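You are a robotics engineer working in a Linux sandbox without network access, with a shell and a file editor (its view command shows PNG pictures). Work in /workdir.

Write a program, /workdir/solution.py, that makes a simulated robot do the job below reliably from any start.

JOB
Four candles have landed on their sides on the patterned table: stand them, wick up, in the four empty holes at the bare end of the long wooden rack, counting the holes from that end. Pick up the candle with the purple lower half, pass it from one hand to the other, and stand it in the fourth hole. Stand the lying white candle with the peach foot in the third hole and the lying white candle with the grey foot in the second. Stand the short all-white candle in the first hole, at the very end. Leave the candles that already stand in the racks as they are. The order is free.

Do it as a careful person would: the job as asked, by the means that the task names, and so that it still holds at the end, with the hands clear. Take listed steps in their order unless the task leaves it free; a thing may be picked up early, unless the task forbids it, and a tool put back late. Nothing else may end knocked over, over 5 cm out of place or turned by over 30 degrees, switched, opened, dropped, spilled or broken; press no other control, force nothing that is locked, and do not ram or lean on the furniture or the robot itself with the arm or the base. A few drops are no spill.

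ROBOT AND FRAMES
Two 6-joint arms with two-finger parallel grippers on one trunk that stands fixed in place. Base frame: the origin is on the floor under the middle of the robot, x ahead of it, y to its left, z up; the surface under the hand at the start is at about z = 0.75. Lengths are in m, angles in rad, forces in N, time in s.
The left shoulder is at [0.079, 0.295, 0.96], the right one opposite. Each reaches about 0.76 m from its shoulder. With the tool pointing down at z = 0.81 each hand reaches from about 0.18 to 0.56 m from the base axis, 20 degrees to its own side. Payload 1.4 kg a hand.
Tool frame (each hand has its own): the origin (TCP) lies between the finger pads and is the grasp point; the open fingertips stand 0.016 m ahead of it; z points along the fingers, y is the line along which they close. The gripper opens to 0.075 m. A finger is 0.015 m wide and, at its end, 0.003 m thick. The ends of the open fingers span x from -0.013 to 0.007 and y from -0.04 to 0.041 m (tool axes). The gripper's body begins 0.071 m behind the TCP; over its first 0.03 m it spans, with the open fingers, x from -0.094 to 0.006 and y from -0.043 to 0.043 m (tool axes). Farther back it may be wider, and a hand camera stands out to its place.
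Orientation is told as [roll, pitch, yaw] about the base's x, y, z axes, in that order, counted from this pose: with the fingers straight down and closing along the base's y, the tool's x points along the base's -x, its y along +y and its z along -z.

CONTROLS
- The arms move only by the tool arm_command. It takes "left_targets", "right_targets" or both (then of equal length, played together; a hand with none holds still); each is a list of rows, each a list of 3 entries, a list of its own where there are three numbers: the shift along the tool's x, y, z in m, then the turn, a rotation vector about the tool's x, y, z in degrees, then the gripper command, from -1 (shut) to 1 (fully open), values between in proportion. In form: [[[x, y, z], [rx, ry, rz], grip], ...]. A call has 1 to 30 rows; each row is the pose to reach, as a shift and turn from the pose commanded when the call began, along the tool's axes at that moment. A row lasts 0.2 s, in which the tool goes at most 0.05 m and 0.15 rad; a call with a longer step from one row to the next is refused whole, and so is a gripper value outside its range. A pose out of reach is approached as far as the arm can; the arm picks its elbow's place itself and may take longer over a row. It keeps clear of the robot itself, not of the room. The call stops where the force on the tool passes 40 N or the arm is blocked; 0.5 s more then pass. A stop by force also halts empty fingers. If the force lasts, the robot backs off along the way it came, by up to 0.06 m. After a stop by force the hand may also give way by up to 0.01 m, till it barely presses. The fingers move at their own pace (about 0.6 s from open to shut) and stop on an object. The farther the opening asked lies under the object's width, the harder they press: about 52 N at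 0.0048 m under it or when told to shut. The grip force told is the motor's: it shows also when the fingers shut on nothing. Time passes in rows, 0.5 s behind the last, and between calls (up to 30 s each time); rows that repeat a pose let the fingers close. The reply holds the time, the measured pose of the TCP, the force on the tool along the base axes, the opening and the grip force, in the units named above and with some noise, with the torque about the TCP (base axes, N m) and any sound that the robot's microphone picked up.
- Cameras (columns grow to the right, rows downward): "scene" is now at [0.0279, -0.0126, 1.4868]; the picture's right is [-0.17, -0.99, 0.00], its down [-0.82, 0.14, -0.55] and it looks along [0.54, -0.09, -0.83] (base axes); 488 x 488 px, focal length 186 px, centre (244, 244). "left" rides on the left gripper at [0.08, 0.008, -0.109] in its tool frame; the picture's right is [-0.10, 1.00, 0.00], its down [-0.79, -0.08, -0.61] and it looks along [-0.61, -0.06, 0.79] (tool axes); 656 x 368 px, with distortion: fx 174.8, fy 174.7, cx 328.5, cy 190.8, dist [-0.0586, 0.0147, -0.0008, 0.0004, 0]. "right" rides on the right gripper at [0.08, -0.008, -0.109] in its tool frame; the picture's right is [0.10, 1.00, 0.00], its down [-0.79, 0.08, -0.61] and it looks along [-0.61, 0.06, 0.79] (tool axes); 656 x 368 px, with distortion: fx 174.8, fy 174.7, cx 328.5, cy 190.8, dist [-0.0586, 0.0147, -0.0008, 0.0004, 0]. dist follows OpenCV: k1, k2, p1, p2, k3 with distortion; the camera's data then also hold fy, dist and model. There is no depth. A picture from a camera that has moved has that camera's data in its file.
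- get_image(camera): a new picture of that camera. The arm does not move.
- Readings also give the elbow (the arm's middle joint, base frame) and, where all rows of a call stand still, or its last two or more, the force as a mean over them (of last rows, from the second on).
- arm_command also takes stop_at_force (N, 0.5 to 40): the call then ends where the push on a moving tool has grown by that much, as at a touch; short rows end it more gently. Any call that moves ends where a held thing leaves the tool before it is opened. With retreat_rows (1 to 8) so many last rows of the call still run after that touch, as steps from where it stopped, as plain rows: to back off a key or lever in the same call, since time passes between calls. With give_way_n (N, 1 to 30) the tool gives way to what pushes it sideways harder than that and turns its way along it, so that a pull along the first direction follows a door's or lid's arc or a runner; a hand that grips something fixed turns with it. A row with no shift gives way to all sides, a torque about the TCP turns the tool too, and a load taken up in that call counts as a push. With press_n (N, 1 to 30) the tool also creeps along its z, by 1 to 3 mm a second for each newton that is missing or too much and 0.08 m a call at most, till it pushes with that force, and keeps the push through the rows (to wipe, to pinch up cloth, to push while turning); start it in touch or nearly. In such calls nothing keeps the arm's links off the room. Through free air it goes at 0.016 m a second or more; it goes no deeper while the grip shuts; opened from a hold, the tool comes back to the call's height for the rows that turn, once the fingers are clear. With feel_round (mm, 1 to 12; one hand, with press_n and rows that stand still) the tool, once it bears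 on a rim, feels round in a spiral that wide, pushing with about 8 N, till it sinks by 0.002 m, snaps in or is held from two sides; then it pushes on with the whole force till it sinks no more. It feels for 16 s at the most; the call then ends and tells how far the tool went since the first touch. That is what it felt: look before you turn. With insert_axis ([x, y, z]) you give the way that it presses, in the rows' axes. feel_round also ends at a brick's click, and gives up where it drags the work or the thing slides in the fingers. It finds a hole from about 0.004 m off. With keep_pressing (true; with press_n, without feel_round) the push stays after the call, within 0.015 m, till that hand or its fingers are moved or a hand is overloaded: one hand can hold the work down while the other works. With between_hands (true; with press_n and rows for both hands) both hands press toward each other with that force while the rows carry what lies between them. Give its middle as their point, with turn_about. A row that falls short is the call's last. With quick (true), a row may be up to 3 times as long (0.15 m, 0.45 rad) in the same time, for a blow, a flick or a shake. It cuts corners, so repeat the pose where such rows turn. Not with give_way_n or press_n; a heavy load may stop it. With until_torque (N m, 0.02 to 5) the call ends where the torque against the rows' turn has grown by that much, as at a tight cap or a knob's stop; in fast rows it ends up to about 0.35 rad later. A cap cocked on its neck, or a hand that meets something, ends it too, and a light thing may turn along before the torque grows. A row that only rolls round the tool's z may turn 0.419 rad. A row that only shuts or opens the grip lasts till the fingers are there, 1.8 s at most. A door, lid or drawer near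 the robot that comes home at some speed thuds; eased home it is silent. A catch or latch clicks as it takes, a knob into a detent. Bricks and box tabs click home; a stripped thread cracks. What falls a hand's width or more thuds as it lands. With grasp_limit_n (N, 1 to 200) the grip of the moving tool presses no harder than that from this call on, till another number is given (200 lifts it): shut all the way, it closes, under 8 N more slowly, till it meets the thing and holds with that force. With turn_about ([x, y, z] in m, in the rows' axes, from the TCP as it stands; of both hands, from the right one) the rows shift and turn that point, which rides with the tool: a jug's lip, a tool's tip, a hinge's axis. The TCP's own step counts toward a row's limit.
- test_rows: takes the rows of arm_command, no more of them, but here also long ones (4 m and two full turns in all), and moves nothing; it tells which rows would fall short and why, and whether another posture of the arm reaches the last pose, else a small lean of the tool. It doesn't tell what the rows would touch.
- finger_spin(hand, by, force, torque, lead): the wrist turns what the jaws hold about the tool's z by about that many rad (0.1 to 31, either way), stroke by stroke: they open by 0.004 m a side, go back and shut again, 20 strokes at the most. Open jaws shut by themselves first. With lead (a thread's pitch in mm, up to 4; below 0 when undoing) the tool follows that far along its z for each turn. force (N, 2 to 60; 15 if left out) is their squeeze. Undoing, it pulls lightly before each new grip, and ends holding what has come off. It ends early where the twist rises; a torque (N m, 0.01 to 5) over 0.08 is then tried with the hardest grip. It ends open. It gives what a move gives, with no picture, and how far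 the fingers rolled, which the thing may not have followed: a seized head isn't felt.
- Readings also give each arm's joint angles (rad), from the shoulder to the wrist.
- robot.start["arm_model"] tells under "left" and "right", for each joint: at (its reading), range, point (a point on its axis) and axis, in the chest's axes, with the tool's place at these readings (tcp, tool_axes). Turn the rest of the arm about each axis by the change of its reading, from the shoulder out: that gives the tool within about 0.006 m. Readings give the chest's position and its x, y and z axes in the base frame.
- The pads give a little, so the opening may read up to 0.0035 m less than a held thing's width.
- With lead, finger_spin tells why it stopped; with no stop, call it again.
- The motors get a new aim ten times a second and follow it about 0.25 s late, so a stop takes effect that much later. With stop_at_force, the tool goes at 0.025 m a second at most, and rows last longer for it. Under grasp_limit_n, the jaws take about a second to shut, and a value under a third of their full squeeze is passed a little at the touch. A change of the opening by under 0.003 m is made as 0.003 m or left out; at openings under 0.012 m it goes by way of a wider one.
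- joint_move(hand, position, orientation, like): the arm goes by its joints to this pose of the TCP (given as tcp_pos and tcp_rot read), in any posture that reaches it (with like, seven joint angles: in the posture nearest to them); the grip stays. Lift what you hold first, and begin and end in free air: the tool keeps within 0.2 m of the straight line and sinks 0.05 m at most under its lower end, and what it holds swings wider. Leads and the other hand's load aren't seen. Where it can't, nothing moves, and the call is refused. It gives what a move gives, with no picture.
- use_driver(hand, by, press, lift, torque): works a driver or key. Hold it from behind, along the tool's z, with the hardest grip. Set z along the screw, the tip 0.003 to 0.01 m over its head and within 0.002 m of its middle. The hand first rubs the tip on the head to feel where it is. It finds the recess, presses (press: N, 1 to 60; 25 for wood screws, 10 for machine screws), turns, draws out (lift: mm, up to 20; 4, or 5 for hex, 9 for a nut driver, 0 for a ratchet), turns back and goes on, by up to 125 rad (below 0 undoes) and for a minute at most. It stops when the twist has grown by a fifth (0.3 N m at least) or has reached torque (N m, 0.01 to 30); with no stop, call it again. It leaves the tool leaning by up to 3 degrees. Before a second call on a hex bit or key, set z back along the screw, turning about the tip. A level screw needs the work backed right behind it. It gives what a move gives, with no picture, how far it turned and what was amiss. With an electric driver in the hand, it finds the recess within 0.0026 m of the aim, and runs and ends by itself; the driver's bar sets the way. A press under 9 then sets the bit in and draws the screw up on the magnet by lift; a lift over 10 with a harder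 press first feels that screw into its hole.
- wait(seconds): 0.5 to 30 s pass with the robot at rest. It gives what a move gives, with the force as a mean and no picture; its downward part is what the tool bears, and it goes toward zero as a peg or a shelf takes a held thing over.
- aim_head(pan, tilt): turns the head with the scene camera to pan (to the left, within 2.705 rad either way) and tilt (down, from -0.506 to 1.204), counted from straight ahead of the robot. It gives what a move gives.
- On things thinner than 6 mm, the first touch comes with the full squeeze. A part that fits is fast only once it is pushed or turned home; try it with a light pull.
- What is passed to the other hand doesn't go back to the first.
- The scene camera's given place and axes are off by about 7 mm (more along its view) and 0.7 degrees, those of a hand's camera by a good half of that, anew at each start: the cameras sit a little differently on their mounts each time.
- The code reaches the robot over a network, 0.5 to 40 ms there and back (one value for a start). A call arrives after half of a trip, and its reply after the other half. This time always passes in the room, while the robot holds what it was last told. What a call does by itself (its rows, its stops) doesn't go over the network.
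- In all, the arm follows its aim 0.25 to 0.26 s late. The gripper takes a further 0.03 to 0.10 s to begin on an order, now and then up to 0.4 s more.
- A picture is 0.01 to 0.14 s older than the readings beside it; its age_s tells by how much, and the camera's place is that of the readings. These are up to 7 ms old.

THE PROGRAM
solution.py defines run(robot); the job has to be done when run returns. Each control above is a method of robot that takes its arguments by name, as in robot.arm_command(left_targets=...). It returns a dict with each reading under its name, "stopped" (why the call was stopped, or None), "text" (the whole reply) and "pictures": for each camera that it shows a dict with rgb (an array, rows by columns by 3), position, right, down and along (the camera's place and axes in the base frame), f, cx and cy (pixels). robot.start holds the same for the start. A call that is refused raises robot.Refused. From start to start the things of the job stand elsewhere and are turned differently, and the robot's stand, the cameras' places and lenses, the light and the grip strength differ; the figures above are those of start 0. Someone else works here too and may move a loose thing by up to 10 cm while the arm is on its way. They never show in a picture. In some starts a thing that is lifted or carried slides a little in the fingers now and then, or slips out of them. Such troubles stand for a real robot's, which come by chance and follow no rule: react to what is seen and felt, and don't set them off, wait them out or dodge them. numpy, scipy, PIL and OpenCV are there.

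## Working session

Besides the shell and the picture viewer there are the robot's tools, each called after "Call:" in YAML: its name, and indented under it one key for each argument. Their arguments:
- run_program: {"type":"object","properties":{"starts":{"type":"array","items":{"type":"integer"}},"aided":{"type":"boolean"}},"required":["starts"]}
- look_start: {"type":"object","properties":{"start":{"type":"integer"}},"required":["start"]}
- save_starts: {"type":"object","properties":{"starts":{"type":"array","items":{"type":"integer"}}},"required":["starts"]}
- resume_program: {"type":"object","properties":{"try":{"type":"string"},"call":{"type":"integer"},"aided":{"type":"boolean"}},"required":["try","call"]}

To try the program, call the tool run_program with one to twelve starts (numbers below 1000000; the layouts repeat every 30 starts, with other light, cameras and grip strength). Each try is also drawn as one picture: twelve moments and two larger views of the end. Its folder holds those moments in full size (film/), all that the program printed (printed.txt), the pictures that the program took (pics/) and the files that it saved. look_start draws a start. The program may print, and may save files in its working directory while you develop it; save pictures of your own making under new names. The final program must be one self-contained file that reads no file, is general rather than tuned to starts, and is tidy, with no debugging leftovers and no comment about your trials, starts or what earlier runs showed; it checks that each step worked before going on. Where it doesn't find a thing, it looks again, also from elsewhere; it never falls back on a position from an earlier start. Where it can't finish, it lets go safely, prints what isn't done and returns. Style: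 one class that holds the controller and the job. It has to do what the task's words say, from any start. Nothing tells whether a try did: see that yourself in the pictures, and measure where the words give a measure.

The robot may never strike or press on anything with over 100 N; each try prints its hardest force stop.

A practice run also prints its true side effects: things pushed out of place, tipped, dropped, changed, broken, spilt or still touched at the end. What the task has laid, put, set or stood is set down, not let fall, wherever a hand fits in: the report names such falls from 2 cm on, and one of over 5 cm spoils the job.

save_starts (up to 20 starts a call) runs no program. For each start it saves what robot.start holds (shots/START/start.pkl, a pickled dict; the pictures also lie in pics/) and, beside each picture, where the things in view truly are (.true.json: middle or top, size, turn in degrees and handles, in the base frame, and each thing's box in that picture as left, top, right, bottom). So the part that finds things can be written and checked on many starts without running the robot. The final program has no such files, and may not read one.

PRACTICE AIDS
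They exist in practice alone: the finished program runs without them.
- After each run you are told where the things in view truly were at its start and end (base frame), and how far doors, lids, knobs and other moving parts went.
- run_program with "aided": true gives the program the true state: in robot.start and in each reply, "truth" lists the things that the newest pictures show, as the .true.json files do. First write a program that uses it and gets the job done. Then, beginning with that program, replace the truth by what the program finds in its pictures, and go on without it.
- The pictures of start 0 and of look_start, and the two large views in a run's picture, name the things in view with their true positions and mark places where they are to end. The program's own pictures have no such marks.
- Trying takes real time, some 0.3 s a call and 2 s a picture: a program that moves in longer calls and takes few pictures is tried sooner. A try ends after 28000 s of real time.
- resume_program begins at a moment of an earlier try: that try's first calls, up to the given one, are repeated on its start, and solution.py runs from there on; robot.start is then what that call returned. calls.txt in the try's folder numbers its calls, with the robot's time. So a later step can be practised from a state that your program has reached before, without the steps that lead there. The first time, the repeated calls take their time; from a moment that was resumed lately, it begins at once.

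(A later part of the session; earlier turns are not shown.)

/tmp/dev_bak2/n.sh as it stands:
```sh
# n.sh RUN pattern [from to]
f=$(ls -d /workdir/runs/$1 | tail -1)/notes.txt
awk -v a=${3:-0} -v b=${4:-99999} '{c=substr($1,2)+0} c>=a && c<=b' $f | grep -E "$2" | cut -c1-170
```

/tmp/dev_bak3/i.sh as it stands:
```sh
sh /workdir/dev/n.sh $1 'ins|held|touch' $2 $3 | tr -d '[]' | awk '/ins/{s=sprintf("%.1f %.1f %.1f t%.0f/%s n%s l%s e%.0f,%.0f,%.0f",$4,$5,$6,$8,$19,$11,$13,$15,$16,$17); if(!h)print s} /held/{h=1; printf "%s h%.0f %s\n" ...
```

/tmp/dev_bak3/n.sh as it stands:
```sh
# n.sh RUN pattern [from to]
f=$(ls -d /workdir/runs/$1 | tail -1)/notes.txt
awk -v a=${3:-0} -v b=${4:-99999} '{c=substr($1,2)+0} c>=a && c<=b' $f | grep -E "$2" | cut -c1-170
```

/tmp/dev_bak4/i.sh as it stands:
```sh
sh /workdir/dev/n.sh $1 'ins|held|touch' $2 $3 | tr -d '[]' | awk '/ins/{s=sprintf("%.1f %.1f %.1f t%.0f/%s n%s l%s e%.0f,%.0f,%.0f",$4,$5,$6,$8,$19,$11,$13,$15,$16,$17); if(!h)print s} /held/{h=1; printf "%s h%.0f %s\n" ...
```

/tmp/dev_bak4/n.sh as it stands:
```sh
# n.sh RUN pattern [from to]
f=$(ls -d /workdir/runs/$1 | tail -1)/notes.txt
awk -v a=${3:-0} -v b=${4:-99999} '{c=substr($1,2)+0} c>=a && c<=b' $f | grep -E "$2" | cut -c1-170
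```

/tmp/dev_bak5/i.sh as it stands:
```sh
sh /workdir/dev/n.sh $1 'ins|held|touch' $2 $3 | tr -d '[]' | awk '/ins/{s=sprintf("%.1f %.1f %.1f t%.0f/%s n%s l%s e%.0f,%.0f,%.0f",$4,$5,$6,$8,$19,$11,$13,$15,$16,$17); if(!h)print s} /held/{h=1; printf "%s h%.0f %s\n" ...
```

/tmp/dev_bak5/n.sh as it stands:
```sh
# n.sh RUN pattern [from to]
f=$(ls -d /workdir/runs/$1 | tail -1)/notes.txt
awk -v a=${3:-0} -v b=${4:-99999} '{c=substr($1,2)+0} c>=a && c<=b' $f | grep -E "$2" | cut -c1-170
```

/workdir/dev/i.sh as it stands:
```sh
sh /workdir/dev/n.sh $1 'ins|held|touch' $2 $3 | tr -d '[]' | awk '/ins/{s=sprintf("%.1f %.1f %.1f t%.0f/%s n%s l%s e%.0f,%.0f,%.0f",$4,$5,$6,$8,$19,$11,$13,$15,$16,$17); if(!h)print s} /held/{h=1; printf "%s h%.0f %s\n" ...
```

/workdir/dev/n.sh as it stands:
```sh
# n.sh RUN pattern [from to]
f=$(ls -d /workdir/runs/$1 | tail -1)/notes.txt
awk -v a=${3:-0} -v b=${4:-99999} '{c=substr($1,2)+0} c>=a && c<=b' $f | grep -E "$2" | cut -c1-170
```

```bash
cd /workdir/dev; cat p4_job.py
```

```text
# ---------------------------------------------------------------- the controller and the job

class CandleJob:
    """A step that doesn't work raises RuntimeError; the table is then surveyed and the candle
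    tried again."""

    def __init__(self, robot):
        self.robot = robot
        self.state = robot.start
        self.arms = {hand: self.new_arm(hand) for hand in SIDE}
        self.head_error = 0.0
        self.cloth = None
        self.rack = None
        self.empty = {kind.hole for kind in CANDLES.values()}
        self.tried = set()
        self.lying = {}
        self.standing = set()
        self.receiver = None
        self.failed_grasps = []

    def new_arm(self, hand):
        """What is kept about an arm. Shift and twist take its reading to its true pose; drift
        sums up by how much the sight of the rack has corrected that."""
        p, R = self.reading(hand)
        view = make_view(self.robot.get_image(camera=hand)["pictures"][hand])
        return SimpleNamespace(command=(p, R), opening=self.width(hand), shift=np.zeros(3), twist=np.eye(3),
                               lens_at=(view.p - p) @ R, lens_axes=R.T @ view.R, lens_trust=0.5,
                               drift=np.zeros(3), located=False, carries=None, hold=None)

    # ---- readings

    def reading(self, hand):
        angles = Rotation.from_euler("xyz", self.state[f"{hand}_tcp_rot"])
        return np.array(self.state[f"{hand}_tcp_pos"]), angles.as_matrix() @ FINGERS_DOWN

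    def width(self, hand):
        return self.state[f"{hand}_grip_width"]

    def pose(self, hand):
        p, R = self.reading(hand)
        return p + self.arms[hand].shift, R @ self.arms[hand].twist

    def as_reading(self, hand, p, R):
        return p - self.arms[hand].shift, R @ self.arms[hand].twist.T

    def stray(self, hand):
        """How far the hand is from its command, its turn counted as at the wrist's distance."""
        (p, R), (aim, axes) = self.reading(hand), self.arms[hand].command
        return norm(p - aim) + 0.15 * norm(turn_vector(R.T @ axes))

    def lag(self, hand):
        """How far the hand stays above its command; it grows as the hand bears on something."""
        return self.reading(hand)[0][2] - self.arms[hand].command[0][2]

    def carried(self, hand):
        return with_tool(self.arms[hand].hold, *self.pose(hand))

    # ---- moving

    def send(self, hand, commands, stride=0.03):
        """Leads the arm through these commands, and checks that it and its load got there."""
        arm = self.arms[hand]
        path = [arm.command]
        for p, R in commands:
            p0, R0 = path[-1]
            swing = turn_vector(R0.T @ R)
            count = int(max(norm(p - p0) / stride, norm(swing) / 0.12)) + 1
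            path += [(p0 + (p - p0) * k / count, R0 @ turn(swing * k / count)) for k in range(1, count + 1)]
        grip = float(np.clip(2 * arm.opening / FULL_OPENING - 1, -1, 1))
        for first in range(1, len(path), 24):
            (p0, R0), part, stray = arm.command, path[first:first + 24], self.stray(hand)
            rows = [[((p - p0) @ R0).tolist(), np.degrees(turn_vector(R0.T @ R)).tolist(), grip]
                    for p, R in part]
            self.state = self.robot.arm_command(**{f"{hand}_targets": rows})
            arm.command = self.reading(hand) if self.state["stopped"] else part[-1]
            if self.state["stopped"] or self.stray(hand) > stray + 0.035:
                raise RuntimeError(f"the {hand} arm stopped short: {self.state['stopped'] or 'held back'}")
            if arm.carries and self.width(hand) < HELD_WIDTHS[0]:
                raise RuntimeError(f"the candle left the {hand} hand")

    def move(self, hand, p, R, stride=0.02):
        self.send(hand, [self.as_reading(hand, p, R)], stride)

    def nudge(self, hand, shift, swing=np.zeros(3), stride=0.01):
        """Adds a shift and a turn to the command, which also makes up for the arm's lag."""
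        p, R = self.arms[hand].command
        self.send(hand, [(p + shift, turn(swing) @ R)], stride)

    def correct(self, hand, p, R):
        """Nudges the hand by what it lacks of this pose."""
        now, axes = self.pose(hand)
        self.nudge(hand, p - now, turn_vector(R @ axes.T))

    def set_fingers(self, hand, opening):
        self.arms[hand].opening = opening
        self.send(hand, [self.arms[hand].command] * 2)

    def joint_room(self, hand, p, R):
        return arm_angles(hand, *self.as_reading(hand, p, R))[1]

    def clearance(self, points, ignore=()):
        """Each point's distance from the plate, the rack and the candles, lying or standing."""
        sway = 0.04 * (points[..., 2] - RACK_TOP_Z)
        gaps = [box_distance(points, *np.transpose(PLATE)), rack_distance(self.rack, points),
                rack_distance(self.rack, points, (HOLES_USED - 0.4) * HOLE_PITCH, 0.21) - sway]
        for hole in set(range(HOLES_USED)) - set(self.empty):
            mouth = hole_mouth(self.rack, hole)
            gaps.append(segment_distance(points, mouth, mouth + 0.19 * UP) - RADIUS - sway)
        for name in set(self.lying) - set(ignore):
            gaps.append(segment_distance(points, *candle_points(name, self.lying[name])) - RADIUS)
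        return np.min(gaps, 0)

    def hand_gap(self, hand, p, R, opening, ignore=()):
        """The hand's least clearance. The robot keeps it off the plate by its readings."""
        true, as_read = (hand_points(hand, *pose, opening) for pose in ((p, R), self.as_reading(hand, p, R)))
        return min(self.clearance(true, ignore).min(), box_distance(as_read, *np.transpose(PLATE)).min())

    def travel(self, hand, p, R):
        """Goes to a pose through free air, by the flattest of a set of arcs that keeps clear."""
        arm, (p0, R0) = self.arms[hand], self.pose(hand)
        start, end = (arm_angles(hand, *self.as_reading(hand, *pose))[0] for pose in ((p0, R0), (p, R)))
        count = int(max(norm(p - p0) / 0.025, norm(end - start) / 0.11)) + 3
        t = np.linspace(0, 1, count + 1)[1:, None]
        axes = tool_axes(start + t * (end - start)) @ arm.twist
        body = hand_points(hand, p0 + t * (p - p0), axes, max(self.width(hand), arm.opening))
        thickness = np.zeros(body.shape[1])
        if arm.carries:
            load = candle_points(arm.carries, arm.hold, 15) @ axes.swapaxes(1, 2)
            body = np.hstack([body, (p0 + t * (p - p0))[:, None] + load])
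            thickness = np.r_[thickness, [RADIUS] * 15]
        if self.stray(hand) > 0.025:
            arm.command = self.reading(hand)

        def arc(bulge):
            return p0 + t * (p - p0) + np.sin(np.pi * t) * bulge

        def cost(bulge):
            points = body + (np.sin(np.pi * t) * bulge)[:, None]
            gaps = (np.minimum(self.clearance(points), points[..., 2] - TABLE_Z) - thickness).min(1)
            tight = np.maximum(0.08 - self.joint_room(hand, arc(bulge), axes), 0)
            close = np.maximum(0.03 - gaps, 0)
            return 400 * np.sum(close ** 2) + 20 * np.sum(tight ** 2) + norm(bulge - 0.02 * UP)

        bulge = min(box_corners((-0.07, -0.035, 0, 0.035), (-0.05, 0, 0.05), (0, 0.03, 0.07, 0.12)), key=cost)
        note('travel', hand, p, bulge, cost(bulge), 'gap', (self.clearance(body + (np.sin(np.pi * t) * bulge)[:, None]) - thickness).min(), 'stray', self.stray(hand))  #DEV
        self.send(hand, list(zip(*self.as_reading(hand, arc(bulge), axes))), 0.04)

    def park(self, hand):
        place = PARK * [1, SIDE[hand], 1]
        self.arms[hand].opening = FULL_OPENING
        if self.rack is None:
            self.move(hand, place, FINGERS_DOWN, 0.03)
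        elif norm(self.pose(hand)[0] - place) > 0.05:
            self.travel(hand, place, FINGERS_DOWN)

    # ---- looking

    def picture(self, camera):
        """A view from where the camera is believed to be, with the robot's own parts hidden."""
        view = make_view(self.robot.get_image(camera=camera)["pictures"][camera])
        if camera in self.arms:
            p, R = self.pose(camera)
            view.p, view.R = p + R @ self.arms[camera].lens_at, R @ self.arms[camera].lens_axes
        else:
            hide(view, box_corners(*PLATE), 1)
        for hand, arm in self.arms.items():
            p, R = self.pose(hand)
            parts = hand_parts(self.width(hand))[:-2 if hand == camera else None]
            if arm.carries:
                parts.append(np.vstack(parts[:4]))
            for part in parts:
                hide(view, p + part @ R.T, 2 if hand == camera else 5)
        balance(view, 0.6 if camera in self.arms else 1.3)
        record(self, camera, view)  #DEV
        return view

    def trust(self, hand, view):
        """Takes the hand's true pose from its registered view."""
        arm, (p, R) = self.arms[hand], self.reading(hand)
        seen = view.R @ arm.lens_axes.T
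        arm.shift, arm.twist = view.p - seen @ arm.lens_at - p, R.T @ seen
        if not self.arms[OTHER[hand]].located:
            self.arms[OTHER[hand]].shift = arm.shift
        arm.located = True

    def look_at_cloth(self, hand, view):
        """Registers the hand's view on the cloth; tells whether that worked."""
        spreads = (2, 6, 12) if self.arms[hand].located else (8, 12)
        found = any(register_on_cloth(view, self.cloth, self.pose(hand)[0], spread) for spread in spreads)
        if found:
            self.trust(hand, view)
        note('look', hand, getattr(view, 'match', 0), self.arms[hand].shift * 1000, np.degrees(turn_vector(self.arms[hand].twist)))  #DEV
        return found

    def look(self, hand):
        """The hand's view, registered on the cloth. Open fingers show how the camera is mounted."""
        arm, view = self.arms[hand], self.picture(hand)
        if self.width(hand) > 0.07:
            error, trust = find_fingers(view, *self.pose(hand), self.width(hand))
            if trust > arm.lens_trust:
                arm.lens_at, arm.lens_trust = arm.lens_at - error, trust
        if not self.look_at_cloth(hand, view):
            raise RuntimeError(f"the {hand} camera doesn't recognise the cloth")
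        return view

    def search(self, view, wanted=None):
        """Notes where the candles lie. The others may stay where they were last seen, but the
        one wanted has to show clearly in this view."""
        hide_rack(view, self.rack, self.empty)
        options = {name: find_lying(view, name, self.rack) for name in CANDLES if name not in self.standing}
        view.options = {name: list(fits) for name, fits in options.items()}  #DEV
        for name, old in self.lying.items():
            if name != wanted:
                faded = (old.score + LEAST_SCORE) / 2
                options[name].append(SimpleNamespace(foot=old.foot, axis=old.axis, score=faded))
        if wanted:
            options[wanted] = [fit for fit in options[wanted] if fit.score > 2 * LEAST_SCORE]
        self.lying = tell_apart(options)
        note('search', *[f'{n} {c.foot[0]:.3f} {c.foot[1]:.3f} {np.degrees(heading(c.axis)):.0f} {c.score:.2f};' for n, c in self.lying.items()])  #DEV

    def find_the_rack(self):
        """Turns the head till it sees the rack with its four empty holes."""
        for pan, tilt in ((0, 0.72), (0, 0.9), (0.3, 0.72), (-0.3, 0.72)):
            self.state = self.robot.aim_head(pan=pan, tilt=tilt)
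            view = self.picture("scene")
            rack = find_rack(view, self.empty, (-1, 1), 0.02)
            if rack:
                # The known spacing of the holes tells how high the camera truly is.
                self.head_error = (rack.origin[2] - RACK_TOP_Z) * view.R[:, 2] / view.R[2, 2]
                return SimpleNamespace(origin=rack.origin - self.head_error, axes=rack.axes)
        raise RuntimeError("the rack isn't found")

    def survey(self):
        """With both hands parked, finds the cloth, the rack and the candles from the head."""
        for hand in SIDE:
            self.park(hand)
        self.rack = self.rack or self.find_the_rack()
        view = self.picture("scene")
        view.p = view.p - self.head_error
        rack = self.empty and find_rack(view, self.empty, [round(np.linalg.det(self.rack.axes))])
        if rack and norm(rack.origin - self.rack.origin) > 0.003 and (
                rack_score(view, rack, self.empty) > rack_score(view, self.rack, self.empty) + 0.1):
            self.rack = rack
        note('rack', self.rack.origin, self.rack.axes[0], view.rack_score, rack and rack.origin, np.array([hole_darkness(view, self.rack, hole) for hole in range(HOLES_USED)]), self.head_error)  #DEV
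        self.standing = {name for name in self.tried if stands_in_hole(view, self.rack, name)}
        self.empty = {kind.hole for name, kind in CANDLES.items() if name not in self.standing}
        self.empty |= {hole for hole in SPARE_HOLES if hole_darkness(view, self.rack, hole) > 0.46}
        self.lying = {}
        self.search(view)
        for name, candle in self.lying.items():
            hide(view, candle_hull(candle, CANDLES[name].length), 0)
        self.cloth = map_cloth(view)

    def look_down_on(self, hand, place):
        """The hand's view from well above a place on the table."""
        def cost(p):
            gap = self.hand_gap(hand, p, FINGERS_DOWN, FULL_OPENING)
            room = self.joint_room(hand, p, FINGERS_DOWN)
            return norm(p - above) + 10 * max(0.03 - gap, 0) + max(0.1 - room, 0)

        above = np.r_[place[:2], TABLE_Z + 0.14]
        nearby = above + box_corners(np.arange(-0.2, 0.15, 0.02), [0], (0, 0.05))
        self.arms[hand].opening = FULL_OPENING
        self.travel(hand, min(nearby, key=cost), FINGERS_DOWN)
        return self.look(hand)

    def follow_hold(self, hand, view, play=0.001):
        """Measures anew where the candle's foot is, as it may have slid in the fingers."""
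        arm = self.arms[hand]
        shown = np.clip(grip_height(arm.hold) - 0.015, 0.01, 0.045)
        candle = trace_foot(view, self.carried(hand), shown, play)
        if candle:
            arm.hold = in_tool(candle, *self.pose(hand))
        note('hold', hand, bool(candle), arm.hold.foot * 1000, view.traced)  #DEV
        return candle

    def look_at_rack(self, hand, view, spreads):
        """Registers the view on the rack, past the carried candle; tells whether that worked."""
        candle = self.carried(hand)
        hide(view, candle_hull(candle, 0.1), 1)
        found = any(register_on_rack(view, self.rack, self.empty, candle.foot, spread) for spread in spreads)
        if found:
            self.trust(hand, view)
            self.arms[hand].drift += self.carried(hand).foot - candle.foot
        return found

    # ---- picking up

    def plan_grasp(self, name, candle, holds, opening=GRASP_OPENING):
        """The best of each hand's holds for a candle that lies so, but none where two grasps have
        just failed; or None. Barely open, the fingers may wedge other lying candles aside."""
        plans = []
< truncated lines 295-377 >
...ndle_points(name, seen) - candle_points(name, candle)).max()
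            if moved > 0.02 or seen.score < 0.4 * candle.score:
                raise RuntimeError("the candle isn't where it was")
            candle, (p, R) = seen, hand_pose(hold, seen.foot, seen.axis, -UP)
            if moved < 0.006 and abs((self.pose(hand)[0] - p) @ R[:, 1]) < (opening / 2 - RADIUS) / 2:
                break
            self.correct(hand, p + 0.028 * UP, R)
        self.lower_to(hand, p, R)
        self.shut(hand)

        # The fingers have centred the candle, which still lies on the table.
        view, (p, R) = self.look(hand), self.pose(hand)
        axis = unit(np.cross(UP, R[:, 1]) * (np.cross(UP, R[:, 1]) @ seen.axis))
        below = p + np.cross(axis, R[:, 1]) * (TABLE_Z + RADIUS - p[2]) / np.cross(axis, R[:, 1])[2]
        centred = SimpleNamespace(foot=below + (seen.foot - below) @ axis * axis, axis=axis)
        arm.hold = meant = in_tool(centred, p, R)
        foot_shows = 0 < meant.foot[0] < 0.095 and (arm.lens_at - meant.foot) @ meant.axis > 0.015
        traced = not foot_shows or self.follow_hold(hand, view, 0.003)
        note('grasped', arm.hold.foot * 1000, arm.hold.axis, 'planned', hold.foot * 1000, 'lag', self.lag(hand), self.width(hand), norm(p - below), norm(arm.hold.foot - meant.foot))  #DEV
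        if not traced or norm(arm.hold.foot - meant.foot) > 0.012 or norm(p - below) > 0.014:
            raise RuntimeError("the candle isn't held as meant")
        arm.carries = name
        del self.lying[name]
        self.nudge(hand, 0.04 * UP)

    # ---- passing over and laying down

    def plan_meeting(self, name, holds):
        """The candle's foot and axis, and each hand's approach, that leave all three the most room."""
        def merit(meeting):
            foot, axis, approach = meeting
            line = candle_points(name, SimpleNamespace(foot=foot, axis=axis), 15)
            rooms, gaps = [], [self.clearance(line).min() - RADIUS]
            for hand in SIDE:
                p, R = hand_pose(holds[hand], foot, axis, approach[hand])
                p = p - np.outer([0, 0.06], approach[hand])
                rooms.append(self.joint_room(hand, p, R).min())
                gaps.append(self.hand_gap(hand, p, R, FULL_OPENING))
            self.info = np.array(gaps + rooms)  #DEV
            off_centre = norm(foot - [0.28, 0, TABLE_Z]) + abs(axis[1]) / 4
            return 30 * min(*gaps, 0.035) + 5 * min(*rooms, 0.2) - off_centre

        meetings = []
        for yaw in np.arange(-0.6, 0.7, 0.3):
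            axis, across = unit(level(yaw) + 0.36 * UP), level(yaw + np.pi / 2)
            approach = {hand: unit(np.cross(across, axis) - 1.4 * SIDE[hand] * across) for hand in SIDE}
            feet = box_corners(np.arange(0.23, 0.32, 0.02), np.arange(-0.16, 0.1, 0.04), (0.82, 0.85))
            meetings += [(foot, axis, approach) for foot in feet]
        best = max(meetings, key=merit); merit(best); note('meeting', best[0], best[1], self.info); return best  #DEV
        return max(meetings, key=merit)

    def watch_offer(self, giver, taker):
        """Measures with the taker's camera how the candle sits in the giver's fingers."""
        arm, view, (p, R) = self.arms[giver], self.look(taker), self.pose(giver)
        candle = fit_pinched(view, arm.carries, self.carried(giver), p, R[:, 1])
        note('offer', view.fitted * 1000.1, candle.score)  #DEV
        if candle.score < 0.05:
            raise RuntimeError("the candle isn't offered as meant")
        arm.hold = in_tool(candle, p, R)
        return candle

    def pass_over(self, giver):
        """Passes the candle to the other hand, low over the table, and has that hand stand it."""
        taker, name = OTHER[giver], self.arms[giver].carries
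        holds = {giver: self.arms[giver].hold, taker: make_hold(0.09, 22, 0.002)}
        foot, axis, approach = self.plan_meeting(name, holds)
        self.travel(giver, *hand_pose(holds[giver], foot, axis, approach[giver]))
        self.travel(taker, *hand_pose(holds[taker], foot - 0.06 * approach[taker], axis, approach[taker]))
        self.look(giver)
        for distance in (0.03, 0, 0):
            candle = self.watch_offer(giver, taker)
            p, R = hand_pose(holds[taker], candle.foot, candle.axis, approach[taker])
            note('taker at', (self.pose(taker)[0] - p) * 1000)  #DEV
            self.arms[taker].opening = GRASP_OPENING
            self.correct(taker, p - distance * approach[taker], R)
        self.shut(taker)
        self.arms[taker].hold = in_tool(self.carried(giver), *self.pose(taker))
        self.arms[taker].carries, self.receiver = name, taker
        note('passed', self.arms[taker].hold.foot * 1000, self.arms[taker].hold.axis, 'planned', holds[taker].foot * 1000, holds[taker].axis)  #DEV
        self.let_go(giver, -0.06 * approach[giver])
        self.park(giver)

        # Alone, the taker's fingers centre the candle between them.
        hold = self.arms[taker].hold
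        hold.foot, hold.axis = hold.foot * [1, 0, 1], unit(hold.axis * [1, 0, 1])
        if not self.follow_hold(taker, self.look(taker), 0.003):
            raise RuntimeError("the candle isn't held as meant")
        self.stand(taker)

    def let_go(self, hand, retreat):
        self.arms[hand].carries = None
        self.set_fingers(hand, max(RELEASE_OPENING, self.arms[hand].opening))
        self.nudge(hand, retreat)

    def lay_down(self, hand):
        """Lays the carried candle on a free piece of cloth, where it is easy to pick up again."""
        arm, name = self.arms[hand], self.arms[hand].carries

        def merit(candle):
            line = candle_points(name, candle, 15)
            p, R = hand_pose(arm.hold, candle.foot, candle.axis, -UP)
            room = min(self.joint_room(hand, p + np.outer([0, 0.04], UP), R).min(), 0.08)
            candle_gap = min(self.clearance(line).min(), 0.035)
            hand_gap = min(self.hand_gap(hand, p, R, RELEASE_OPENING), 0.015)
            bare = sample(self.cloth[0], (line[:, :2] - MAP_FROM) / CELL)[:, 3].mean()
            off_centre = abs(heading(candle.axis)) + 2 * norm(line[7, :2] - [0.33, 0])
            return 100 * room + 500 * (candle_gap + hand_gap) + 3 * bare - off_centre

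        grid = box_corners(np.arange(0.28, 0.41, 0.03), np.arange(-0.25, 0.21, 0.05), np.arange(-2, 2.1, 0.4))
        places = [lying_at(name, (x, y), yaw) for x, y, yaw in grid]
        places, (_, holds) = sorted(places, key=merit, reverse=True)[:60], self.next_step(name)
        candle = next((place for place in places if self.plan_grasp(name, place, holds)), places[0])
        note('lay', candle.foot, np.degrees(heading(candle.axis)))  #DEV
        p, R = hand_pose(arm.hold, candle.foot, candle.axis, -UP)
        self.travel(hand, p + 0.04 * UP, R)
        self.look_at_cloth(hand, self.picture(hand))
        self.lower_to(hand, p, R)
        self.let_go(hand, 0.045 * UP)
        self.lying[name] = candle

    # ---- standing up

    def plan_approach(self, hand, hold, mouth):
        """The level direction from which the hand best reaches a hole, with its merit and the
        pose in which the hand first looks at the rack."""
        plans = []
        for yaw in np.radians(np.arange(-60, 61, 4)):
            way = level(yaw)
            lookout = hand_pose(hold, mouth + 0.06 * (UP - way), unit(UP + 0.25 * way), way)
            p, R = hand_pose(hold, mouth - HOLE_DEPTH * UP, UP, way)
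            gap = min(self.hand_gap(hand, p - np.outer([0, 0.05], way), R, RELEASE_OPENING), 0.018)
            room = min(self.joint_room(hand, p, R), self.joint_room(hand, *lookout), 0.3)
            merit = 100 * gap + 10 * room - abs(yaw + 0.2 * SIDE[hand])
            plans.append(SimpleNamespace(way=way, lookout=lookout, merit=merit))
        return max(plans, key=lambda plan: plan.merit)

    def steer(self, hand, shift, swing):
        """Shifts the carried candle's foot and turns the candle about it."""
        arm, lever = self.arms[hand], self.pose(hand)[0] - self.carried(hand).foot
        if norm(arm.drift) > 0.018:
            arm.shift = arm.shift - arm.drift
            raise RuntimeError("the rack doesn't stay put")
        self.nudge(hand, shift + np.cross(swing, lever), swing, 0.006)

    def hover(self, hand, aim, axis, approach):
        """Brings the candle's foot just above the aim, where the hole still shows under it."""
        self.move(hand, *hand_pose(self.arms[hand].hold, aim + 0.024 * UP, axis, approach))
        for step in range(15):
            view = self.picture(hand)
            self.follow_hold(hand, view)
            if not self.look_at_rack(hand, view, (0.008, 0.02) if step == 0 else (0, 0.008, 0.02)):
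                raise RuntimeError("the rack isn't where it was")
            note_insertion(self, hand, view, hole_mouth(self.rack, CANDLES[self.arms[hand].carries].hole))  #DEV
            candle = self.carried(hand)
            miss = candle.foot - aim - 0.011 * UP
            if norm(miss[:2]) < 0.002 and miss[2] < 0.003:
                return
            miss[2] *= not -0.007 < miss[2] < 0
            self.steer(hand, -0.8 * miss, 0.7 * np.cross(candle.axis, axis))
        raise RuntimeError("the hand doesn't come to rest above the hole")

    def enter_hole(self, hand, mouth, approach):
        """Lowers the foot into the hole by sight. If it comes to bear on the rim, it is slid
        lightly to and fro, as one camera tells its distance least well."""
        axes = np.array([approach, np.cross(UP, approach), UP])
        held_up, touches, seen_foot = 0, 0, self.arms[hand].hold.foot
        for _ in range(70):
            view = self.picture(hand)
            self.look_at_rack(hand, view, [0])
            note_insertion(self, hand, view, mouth); note('   held', held_up * 1000, touches)  #DEV
            ahead, aside, height = axes @ (self.carried(hand).foot - mouth)
            if height < -0.006:
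                return
            # Well above the rim, it is more likely the joints' friction that holds the hand up.
            preload = (0.007 if height < 0.003 else 0.013) + 0.0001 * touches
            if held_up > preload - 0.0015:
                touches += 1
                if touches % 14 == 2:
                    self.learn_from_touch(hand, seen_foot)
                    continue
            if touches > 42 or self.stray(hand) > 0.03:
                break
            sweep = -(0.002 + 0.00025 * touches) * np.sin(0.45 * touches)
            goal = sweep if touches or height < -0.001 else -SHORT_BY
            sink = min(max(0.4 * height, 0.003 if abs(aside) < 0.001 else 0.001), preload - held_up)
            step = np.clip([0.7 * (goal - ahead), -0.8 * aside, -sink], -0.004, 0.004)
            before = self.carried(hand).foot[2]
            self.steer(hand, step @ axes, np.zeros(3))
            sunk = before - self.carried(hand).foot[2]
            held_up = max(held_up + sink - sunk - 0.5 * max(sunk - 0.0003, 0), 0)
        raise RuntimeError("the candle doesn't go into its hole")

    def learn_from_touch(self, hand, seen_foot):
        """The foot rests on the rack, so its height tells how far it is along the line of sight."""
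        arm, (p, R) = self.arms[hand], self.pose(hand)
        sight = unit(seen_foot - arm.lens_at)
        height = p[2] + R[2] @ seen_foot - RACK_TOP_Z
        farther = (height - np.clip(height, -0.0003, 0.001)) / max(-R[2] @ sight, 0.2)
        arm.hold.foot = seen_foot + (min(farther, 0.012) if farther > -0.011 else 0) * sight
        note('touch', farther * 1000)  #DEV

    def seat(self, hand, approach):
        """Lowers the candle to the bottom of its hole, rocking it if it jams."""
        bottom = RACK_TOP_Z - HOLE_DEPTH
        sink = self.carried(hand).foot[2] - bottom + 0.001
        for lean in (0.03, 0, -0.04, 0.08, -0.1, 0):
            self.steer(hand, -sink * UP, np.cross(self.carried(hand).axis, unit(UP + lean * approach)))
            note('seated', (self.carried(hand).foot - hole_mouth(self.rack, CANDLES[self.arms[hand].carries].hole)) * 1000, self.lag(hand))  #DEV
            if self.carried(hand).foot[2] < bottom + 0.005:
                return
            sink = 0.003
        raise RuntimeError("the candle jams in its hole")

    def stand(self, hand):
        """Stands the carried candle in its hole and lets go."""
        arm, hole = self.arms[hand], CANDLES[self.arms[hand].carries].hole
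        mouth = hole_mouth(self.rack, hole)
        plan = self.plan_approach(hand, arm.hold, mouth)
        self.travel(hand, *plan.lookout)
        view = self.picture(hand)
        self.follow_hold(hand, view)
        self.look_at_cloth(hand, view)
        note('stage', getattr(view, 'match', 0))  #DEV
        if not self.look_at_rack(hand, view, (0.008, 0.02)):
            raise RuntimeError("the rack isn't where it was")
        arm.drift = np.zeros(3)
        self.tried.add(arm.carries)
        self.hover(hand, mouth - SHORT_BY * plan.way, unit(UP + 0.11 * plan.way), plan.way)
        self.enter_hole(hand, mouth, plan.way)
        self.seat(hand, plan.way)
        self.empty.remove(hole)
        self.let_go(hand, -0.06 * plan.way + 0.015 * UP)

    # ---- the job

    def recover(self):
        """After a setback, draws empty hands back and has a full one lay its candle down."""
        for hand, arm in self.arms.items():
            if self.width(hand) < HELD_WIDTHS[0]:
                arm.carries = None
        holder = max(SIDE, key=lambda hand: (self.arms[hand].carries is not None, hand == self.receiver))
        for hand in (OTHER[holder], holder):
            if hand == holder and self.arms[hand].carries:
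                self.nudge(hand, (0.04 + max(self.lag(hand), 0)) * UP)
                self.lay_down(hand)
            elif self.arms[hand].opening < FULL_OPENING:
                self.let_go(hand, -0.04 * self.pose(hand)[1][:, 2])
                self.park(hand)

    def run(self):
        """Takes one step a round; the last few rounds are kept for putting down and drawing back."""
        tries, setback = dict.fromkeys(ORDER, 0), False
        for rounds_left in range(ROUNDS, 0, -1):
            try:
                if setback:
                    self.recover()
                setback = False
                self.survey()
                waiting = [name for name in ORDER if name not in self.standing and tries[name] < TRIES]
                if not waiting or rounds_left < 4:
                    break
                name = min(waiting, key=lambda name: tries[name] // 5)
                tries[name] += 1
                self.handle(name)
            except (RuntimeError, ValueError, self.robot.Refused) as error:
                print(f"Setback: {error}")
                setback = True
        for name in set(ORDER) - self.standing:
            print(f"Not done: the {name} candle doesn't stand in hole {CANDLES[name].hole + 1}.")


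def run(robot):
    CandleJob(robot).run()
```

```bash
cd /workdir/dev; sed -n 290,382p p4_job.py
```

```text
    def plan_grasp(self, name, candle, holds, opening=GRASP_OPENING):
        """The best of each hand's holds for a candle that lies so, but none where two grasps have
        just failed; or None. Barely open, the fingers may wedge other lying candles aside."""
        plans = []
        for hand in holds:
            for hold, merit in holds[hand]:
                p, R = hand_pose(hold, candle.foot, candle.axis, -UP)
                if sum(norm(p - place) < 0.01 for place in self.failed_grasps) > 1:
                    continue
                room = self.joint_room(hand, p + np.outer([-0.01, 0.04], UP), R).min()
                way_down = hand, p + np.outer([0, 0.04], UP), R, opening
                gap = self.hand_gap(*way_down, ignore=[name])
                firm_gap = self.hand_gap(*way_down, ignore=self.lying) if opening == WEDGE_OPENING else gap
                if room > 0.03 and firm_gap > 0.003:
                    merit += 3 * min(room, 0.1) + 100 * min(gap, 0.008) + 0.2 * room + SIDE[hand] * p[1]
                    plans.append(SimpleNamespace(hand=hand, hold=hold, opening=opening, place=p, merit=merit))
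                    plans[-1].info = (round(room, 2), round(gap, 3), round(grip_height(hold), 3), np.degrees(np.arcsin(-hold.axis[2])).round(), opening)  #DEV
        return max(plans, key=lambda plan: plan.merit, default=None)

    def next_step(self, name):
        """What has to be done with a candle once it is picked up, and each hand's holds for that."""
        if name == "purple" and not self.receiver:
            return self.pass_over, {hand: passing_holds() for hand in SIDE}
        hands = [self.receiver] if name == "purple" else SIDE
        mouth = hole_mouth(self.rack, CANDLES[name].hole)
        merits = {hand: self.plan_approach(hand, make_hold(0.08, 21), mouth).merit for hand in hands}
        able = [hand for hand in hands if merits[hand] > max(merits.values()) - 1]
        holds = {hand: standing_holds(self.arms[hand].lens_at) if hand in able else [] for hand in hands}
        return self.stand, holds

    def plan_pick(self, name):
        """How to pick a candle up and what to do with it; one that lies awkwardly is only laid
        better. None if it isn't found or no hand can get at it."""
        step, holds = self.next_step(name)
        choices = (step, holds), (self.lay_down, dict.fromkeys(holds, moving_holds(name)))
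        for opening, (action, holds) in itertools.product((GRASP_OPENING, WEDGE_OPENING), choices):
            plan = name in self.lying and self.plan_grasp(name, self.lying[name], holds, opening)
            if plan:
                note('plan', name, plan.hand, action.__name__, plan.info)  #DEV
                plan.action = action
                return plan
        return None

    def handle(self, name):
        """Has a hand look at a candle from above, pick it up and take its next step. Where the
        candle isn't seen, the hands look from other places."""
        lookouts = [(hand, np.array([0.28, side * y])) for hand, side in SIDE.items() for y in (0.05, 0.28)]
        looked = set()
        for _ in range(8):
            plan = self.plan_pick(name)
            if plan and plan.hand in looked:
                self.park(OTHER[plan.hand])
                self.failed_grasps.append(plan.place)
                self.grasp(plan.hand, name, plan.hold, plan.opening)
                self.failed_grasps.clear()
                return plan.action(plan.hand)
            if plan:
                hand, place = plan.hand, candle_points(name, self.lying[name]).mean(0)
                looked.add(hand)
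            elif lookouts:
                hand, place = lookouts.pop(0)
            else:
                break
            self.park(OTHER[hand])
            self.search(self.look_down_on(hand, place), name)
        self.failed_grasps.clear()
        raise RuntimeError(f"the {name} candle isn't found within reach")

    def lower_to(self, hand, p, R):
        """From just above a pose on the table, goes down to it till the hand bears lightly."""
        self.correct(hand, p + 0.01 * UP, R)
        self.nudge(hand, (p - 0.004 * UP - self.pose(hand)[0]).clip(-0.016, 0.016), stride=0.003)

    def shut(self, hand):
        self.set_fingers(hand, 0)
        if not HELD_WIDTHS[0] < self.width(hand) < HELD_WIDTHS[1]:
            raise RuntimeError("the fingers missed the candle")

    def grasp(self, hand, name, hold, opening):
        """Goes down round the candle, looking on the way that it stays put, and lifts it."""
        arm, candle = self.arms[hand], self.lying[name]
        arm.opening = opening
        self.travel(hand, *hand_pose(hold, candle.foot + 0.04 * UP, candle.axis, -UP))
        for _ in range(5):
            seen = fit_lying(self.look(hand), name, candle)
            note('locate', (seen.foot - candle.foot) * 1000, np.degrees(heading(seen.axis)), seen.score)  #DEV
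            moved = norm(candle_points(name, seen) - candle_points(name, candle)).max()
            if moved > 0.02 or seen.score < 0.4 * candle.score:
                raise RuntimeError("the candle isn't where it was")
            candle, (p, R) = seen, hand_pose(hold, seen.foot, seen.axis, -UP)
            if moved < 0.006 and abs((self.pose(hand)[0] - p) @ R[:, 1]) < (opening / 2 - RADIUS) / 2:
                break
```

```bash
cd /workdir/dev; bash i.sh 026_start9992 149 215 | head -60
```

```text
-6.7 -3.7 24.7 t6/4 n22186 l1 e1,-1,1	-1.5 1.0 15.6 t6/4 n25192 l1 e2,-1,2
-1.3 1.0 9.5 t6/3 n25203 l1 e1,-1,1	-1.3 1.0 9.5 t6/3 n26201 l1 e1,-1,1
-1.3 1.0 9.5 t6/3 n26201 l1 e1,-1,1 h0 0	-1.2 0.9 6.1 t6/3 n26204 l1 e1,-1,1 h0 0
-0.8 0.5 3.9 t6/3 n25207 l2 e2,-1,1 h0 0	-0.4 0.4 2.1 t6/3 n25207 l3 e1,-1,1 h1 0
0.1 0.0 2.1 t5/3 n26207 l6 e1,-1,1 h3 0	0.9 -0.5 2.0 t5/2 n27210 l9 e1,-1,1 h6 0
1.4 -0.7 1.9 t5/2 n28214 l9 e1,-1,1 h7 1	c168 p69 touch 1.913
3.1 -1.0 1.0 t5/2 n28211 l9 e2,-1,0 h7 2	3.4 -1.1 0.9 t4/2 n29220 l9 e3,-2,0 h7 3
3.4 -1.1 0.9 t4/2 n31225 l10 e3,-1,0 h7 4	0.6 -0.2 0.9 t4/1 n27215 l10 e2,-1,0 h7 5
-1.1 0.3 0.9 t4/1 n23201 l10 e3,-1,0 h7 6	-1.2 0.2 0.9 t4/1 n23200 l10 e3,-1,0 h8 7
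-1.2 0.2 0.9 t4/1 n23202 l10 e3,-1,0 h8 8	-1.2 0.2 0.9 t4/1 n23202 l10 e3,-1,0 h8 9
-0.3 -0.6 0.9 t4/1 n24206 l10 e2,-2,0 h8 10	2.3 -2.2 0.8 t4/1 n29217 l11 e3,-1,0 h8 11
3.5 -2.4 0.9 t4/2 n29215 l11 e3,-1,0 h8 12	3.6 -2.4 0.9 t4/2 n30221 l11 e3,-1,0 h8 13
3.7 -2.4 0.9 t4/2 n30217 l11 e3,-1,0 h8 14	2.8 -1.6 0.9 t3/2 n32228 l11 e3,-1,0 h8 15
c195 p83 touch 1.679	2.6 -1.6 1.0 t3/2 n31227 l11 e3,-1,0 h8 16
-0.3 0.8 1.1 t3/2 n25206 l11 e3,-2,0 h9 17	-3.4 3.5 1.1 t3/2 n28218 l11 e2,-1,0 h9 18
-3.4 3.6 1.1 t3/2 n27212 l11 e2,-1,0 h9 19	-4.1 3.7 1.0 t3/2 n26212 l11 e2,-1,0 h9 20
-4.3 3.8 1.0 t4/1 n26215 l12 e3,-1,0 h9 21	-1.5 1.2 1.0 t4/1 n23197 l12 e2,-1,0 h9 22
1.1 -0.8 0.9 t4/1 n26213 l12 e3,-1,0 h9 23	4.0 -3.3 0.9 t4/1 n28212 l12 e3,-0,0 h9 24
4.6 -3.6 0.9 t4/1 n27210 l12 e2,-1,0 h10 25	
```

```bash
cd /workdir/dev; bash n.sh 026_start9992 'plan|travel|lay|grasped|passed|meeting|stage|rack|seated' 100 400; cat ins.py
```

```text
c119 p49 seated [-0.6 -0.3 -24.2] 0.002
c121 p49 travel left [0.250 0.450 1.000] [0.000 0.000 0.030] 0.010 gap 0.048 stray 0.010
c124 p50 rack [0.502 -0.135 0.797] [0.013 1.000 -0.000] 1.441 [0.504 -0.135 0.797] [0.312 0.353 0.218 0.723 0.217 0.752] [-0.009 -0.000 0.008]
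c124 p50 plan purple right pass_over (0.570 0.010 0.033 -9.000 0.050)
c124 p50 travel right [0.361 -0.202 0.890] [0.000 0.000 0.030] 0.010 gap 0.035 stray 0.003
c126 p51 plan purple right pass_over (0.540 0.010 0.033 -12.000 0.050)
c126 p51 travel right [0.306 -0.200 0.807] [0.000 0.000 0.030] 0.016 gap 0.026 stray 0.008
c132 p53 grasped [34.7 -0.0 -2.9] [-0.978 0.000 0.206] planned [33.5 0.0 -1.0] lag 0.006 0.021 0.004 0.000
c133 p53 meeting [0.290 -0.080 0.820] [0.777 0.531 0.339] [0.043 0.039 0.037 0.613 0.404]
c133 p53 travel right [0.318 -0.065 0.834] [-0.070 -0.050 0.120] 0.284 gap 0.011 stray 0.010
c134 p53 travel left [0.321 0.003 0.884] [0.000 0.000 0.030] 0.010 gap 0.041 stray 0.002
c143 p57 passed [86.2 0.7 34.4] [-0.930 0.002 -0.368] planned [82.7 0.0 35.6] [-0.927 0.000 -0.375]
c145 p57 travel right [0.250 -0.450 1.000] [0.000 0.000 0.030] 0.010 gap 0.061 stray 0.011
c147 p58 travel left [0.451 0.021 0.948] [-0.035 0.000 0.030] 0.036 gap 0.037 stray 0.003
c149 p59 stage 0.925
c248 p110 lay [0.202 0.050 0.761] -0.000
c248 p110 travel left [0.295 0.050 0.803] [-0.035 0.000 0.030] 0.077 gap 0.020 stray 0.018
c254 p111 travel left [0.250 0.450 1.000] [-0.035 -0.050 0.030] 0.062 gap 0.030 stray 0.010
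c256 p112 rack [0.502 -0.135 0.797] [0.013 1.000 -0.000] 1.438 [0.504 -0.135 0.797] [0.308 0.367 0.231 0.725 0.198 0.748] [-0.009 -0.000 0.008]
c256 p112 plan purple left stand (0.390 0.027 0.092 24.000 0.050)
c256 p112 travel left [0.307 0.054 0.890] [0.000 0.000 0.030] 0.010 gap 0.063 stray 0.003
c258 p113 plan purple left stand (0.380 0.025 0.092 24.000 0.050)
c258 p113 travel left [0.293 0.054 0.807] [0.000 0.000 0.030] 0.011 gap 0.028 stray 0.005
c264 p115 grasped [83.2 -0.0 41.4] [-0.917 0.000 -0.399] planned [81.6 0.0 42.9] lag 0.006 0.021 0.005 0.001
c265 p115 travel left [0.447 0.019 0.948] [0.000 0.000 0.030] 0.010 gap 0.034 stray 0.011
c267 p116 stage 0.932
c287 p126 seated [-1.3 -0.5 -23.6] 0.002
c289 p126 travel left [0.250 0.450 1.000] [0.000 0.000 0.030] 0.010 gap 0.041 stray 0.004
c291 p127 rack [0.502 -0.135 0.797] [0.013 1.000 -0.000] 1.414 [0.504 -0.135 0.797] [0.315 0.363 0.259 0.290 0.221 0.750] [-0.009 -0.000 0.008]
# per insertion summary
import sys,re,glob
for run in sorted(sum((glob.glob(f'/workdir/runs/{r}') for r in sys.argv[1:]),[])):
    cur=None; name=None
    for l in open(run+'/notes.txt'):
        w=l.split()
        if len(w)<3: continue
        if w[2]=='plan': name=w[3]+' '+w[4][0]; 
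        if w[2]=='stage': cur=dict(c=w[0]+' '+w[1],hov=0,ent=0,t=0,n=[],touch='',st=w[3],errs=[])
        if not cur: continue
        if w[2]=='ins':
            cur['hov']+=1; cur['n'].append(int(w[w.index('n')+1])); m=re.search(r'err \[(.*)\]',l)
            if m: cur['errs'].append([round(float(x)) for x in m.group(1).split()])
            cur['tilt']=(round(float(re.search(r'tilt \[(\S+)',l).group(1))),w[-1])
        if w[2]=='held': cur['ent']+=1; cur['t']=int(w[4])
        if w[2]=='touch': cur['touch']=w[3]
        if w[2] in('seated','PRINT'):
            print(run.split('start')[1],cur['c'],name,'hov',cur['hov']-cur['ent'],'ent',cur['ent'],'t',cur['t'],cur['touch'][:4],'n',min(cur['n']+[99]),max(cur['n']+[0]),'err',cur['errs'][:1]+cur['errs'][-1:],cur.get('tilt'),' '.join(w[3:])[:45]); cur=None
```

```bash
cd /workdir/dev; bash n.sh 026_start120 '.' 0 60
```

```text
c7 p1 rack [0.543 -0.023 0.797] [0.002 1.000 0.000] 1.364 [0.543 -0.023 0.797] [0.628 0.662 0.613 0.647 0.208 0.646] [0.005 0.000 -0.004]
c7 p1 search short 0.315 0.009 0 0.42; grey 0.276 0.123 1 0.40; peach 0.280 0.225 1 0.40; purple 0.314 -0.092 1 0.32;
c7 p1 plan short left lay_down (0.520 0.036 0.065 0.000 0.050)
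c7 p1 travel left [0.396 0.009 0.890] [0.000 0.000 0.030] 0.010 gap 0.066 stray 0.003
c9 p2 look left 0.942 [-2.1 8.8 -0.2] [0.070 0.518 -0.677]
c9 p2 search short 0.317 0.009 -0 0.49; grey 0.281 0.126 -0 0.35; peach 0.277 0.226 0 0.34; purple 0.316 -0.091 -0 0.27;
c9 p2 plan short left lay_down (0.490 0.034 0.065 0.000 0.050)
c9 p2 travel left [0.381 0.009 0.807] [0.000 0.000 0.030] 0.010 gap 0.035 stray 0.004
c11 p3 look left 0.933 [-2.5 9.9 -0.3] [-0.064 0.400 -0.762]
c11 p3 locate [-0.083 -0.537 0.000] -0.044 0.483
c15 p4 look left 0.916 [-2.3 10.4 -0.1] [0.005 0.455 -0.704]
c15 p4 grasped [64.8 -0.0 5.8] [-1.000 -0.000 -0.001] planned [64.8 0.0 6.0] lag 0.008 0.021 0.006 0.000
c16 p4 lay [0.259 0.050 0.761] -0.000
c16 p4 travel left [0.324 0.050 0.807] [0.000 0.000 0.030] 0.010 gap 0.035 stray 0.015
c17 p4 REPLY stopped in row 5 (left hand): the held thing left the tool; the commanded pose is now the measured one {'stopped in row 5 (left hand)': 'the held thing left 
c17 p4 PRINT Setback: the left arm stopped short: stopped in row 5 (left hand): the held thing left the tool; the commanded pose is now the measured one
c19 p4 travel left [0.250 0.450 1.000] [0.000 0.000 0.030] 0.010 gap 0.077 stray 0.010
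c21 p5 rack [0.543 -0.023 0.797] [0.002 1.000 0.000] 1.361 [0.543 -0.023 0.797] [0.625 0.660 0.613 0.643 0.215 0.645] [0.005 0.000 -0.004]
c21 p5 search short 0.286 0.031 0 0.39; grey 0.276 0.123 1 0.40; peach 0.280 0.225 1 0.40; purple 0.314 -0.093 1 0.32;
c21 p5 plan short left stand (0.130 0.026 0.083 18.000 0.050)
c21 p5 travel left [0.367 0.031 0.890] [0.000 0.000 0.030] 0.010 gap 0.079 stray 0.003
c23 p6 look left 0.952 [-2.7 9.1 -0.8] [0.056 0.473 -0.669]
c23 p6 search short 0.285 0.031 0 0.50; grey 0.276 0.127 -1 0.27; peach 0.282 0.226 0 0.40; purple 0.317 -0.091 -0 0.25;
c23 p6 plan short left stand (0.130 0.027 0.083 18.000 0.050)
c23 p6 travel left [0.368 0.031 0.807] [0.000 0.000 0.030] 0.010 gap 0.036 stray 0.007
c25 p7 look left 0.939 [-3.0 7.4 -2.3] [-0.161 -0.072 -0.586]
c25 p7 locate [0.105 0.000 0.000] 0.051 0.495
c29 p8 look left 0.919 [-2.1 8.3 -1.9] [0.128 -0.069 -0.500]
c29 p8 hold left True [77.6 -0.4 32.4] (0.400 0.200 0.953 0.814 [0.4 -23.4] [0.962 0.920] 0.021)
c29 p8 grasped [77.6 -0.4 32.4] [-0.949 0.000 -0.316] planned [77.1 0.0 31.4] lag 0.009 0.021 0.006 0.001
c30 p8 travel left [0.513 -0.013 0.940] [0.000 0.000 0.030] 0.010 gap 0.038 stray 0.014
c32 p9 hold left True [77.5 -0.4 32.4] (0.000 0.000 0.403 0.547 [0.2 -2.0] [0.857 0.865] 0.019)
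c32 p9 look left 0.904 [-4.9 10.6 -2.3] [0.032 0.892 -0.179]
c32 p9 stage 0.904
c34 p10 hold left True [77.4 -0.2 32.4] (-0.200 0.000 0.361 0.509 [0.0 -4.0] [0.663 0.763] 0.021)
c34 p10 ins [-8.6 0.9 19.6] tilt [8.8 -0.9] n 23104 lag -4 err [3.7 1.5 -1.9] truetilt 8
c36 p11 hold left True [77.4 -0.2 32.4] (0.000 0.200 0.381 0.560 [0.0 -2.2] [0.644 0.529] 0.021)
c36 p11 PRINT Setback: the rack isn't where it was
c37 p11 lay [0.259 -0.000 0.761] -0.000
c37 p11 travel left [0.343 0.000 0.807] [0.000 0.000 0.030] 0.010 gap 0.035 stray 0.019
c39 p12 look left 0.924 [-1.0 8.8 -2.1] [0.047 -0.046 -0.680]
c43 p12 travel left [0.250 0.450 1.000] [0.000 0.000 0.030] 0.014 gap 0.027 stray 0.011
c45 p13 rack [0.543 -0.023 0.797] [0.002 1.000 0.000] 1.360 [0.543 -0.023 0.797] [0.625 0.653 0.608 0.642 0.224 0.642] [0.005 0.000 -0.004]
c45 p13 search short 0.261 -0.005 0 0.41; grey 0.276 0.123 1 0.40; peach 0.280 0.225 1 0.39; purple 0.314 -0.093 1 0.32;
c45 p13 plan short right stand (0.110 0.027 0.089 21.000 0.050)
c45 p13 travel right [0.342 -0.005 0.890] [0.000 0.000 0.030] 0.010 gap 0.107 stray 0.004
c47 p14 look right 0.951 [-0.5 4.2 -2.0] [2.0 -0.1 -3.6]
c47 p14 search short 0.257 -0.006 0 0.46; grey 0.276 0.123 1 0.25; peach 0.282 0.226 1 0.36; purple 0.314 -0.093 1 0.21;
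c47 p14 plan short right stand (0.110 0.024 0.086 24.000 0.050)
c47 p14 travel right [0.343 -0.006 0.807] [0.000 0.000 0.030] 0.010 gap 0.036 stray 0.004
c49 p15 look right 0.933 [-2.6 5.6 -2.4] [2.5 -0.5 -3.4]
c49 p15 locate [0.388 -0.001 0.000] -0.147 0.448
c53 p16 look right 0.921 [-1.7 4.9 -2.5] [2.2 -0.3 -3.4]
c53 p16 hold right True [77.1 -0.2 41.3] (0.200 0.200 0.909 0.789 [0.0 -3.8] [0.397 0.142] 0.018)
c53 p16 grasped [77.1 -0.2 41.3] [-0.912 -0.000 -0.411] planned [76.1 0.0 40.5] lag 0.004 0.021 0.006 0.000
c54 p16 travel right [0.514 -0.032 0.943] [0.000 0.000 0.030] 0.010 gap 0.050 stray 0.015
c56 p17 hold right True [77.1 -0.4 41.3] (0.200 -0.200 0.370 0.527 [0.0 -2.2] [0.488 0.135] 0.015)
c56 p17 look right 0.877 [-3.8 8.7 -6.2] [1.4 1.4 -4.0]
c56 p17 stage 0.877
c58 p18 hold right True [77.1 -0.2 41.3] (-0.200 0.200 0.235 0.386 [0.0 -4.8] [0.440 0.676] 0.022)
c58 p18 ins [-8.2 2.2 23.4] tilt [7.8 1.3] n 114388 lag -1 err [0.646 0.108 0.029] truetilt 8
c60 p19 hold right True [77.1 -0.4 41.3] (0.200 -0.200 0.244 0.420 [0.0 -3.0] [0.553 0.721] 0.032)
c60 p19 ins [-2.0 0.1 16.7] tilt [6.3 1.4] n 111372 lag 1 err [-0.489 0.250 0.673] truetilt 6
```

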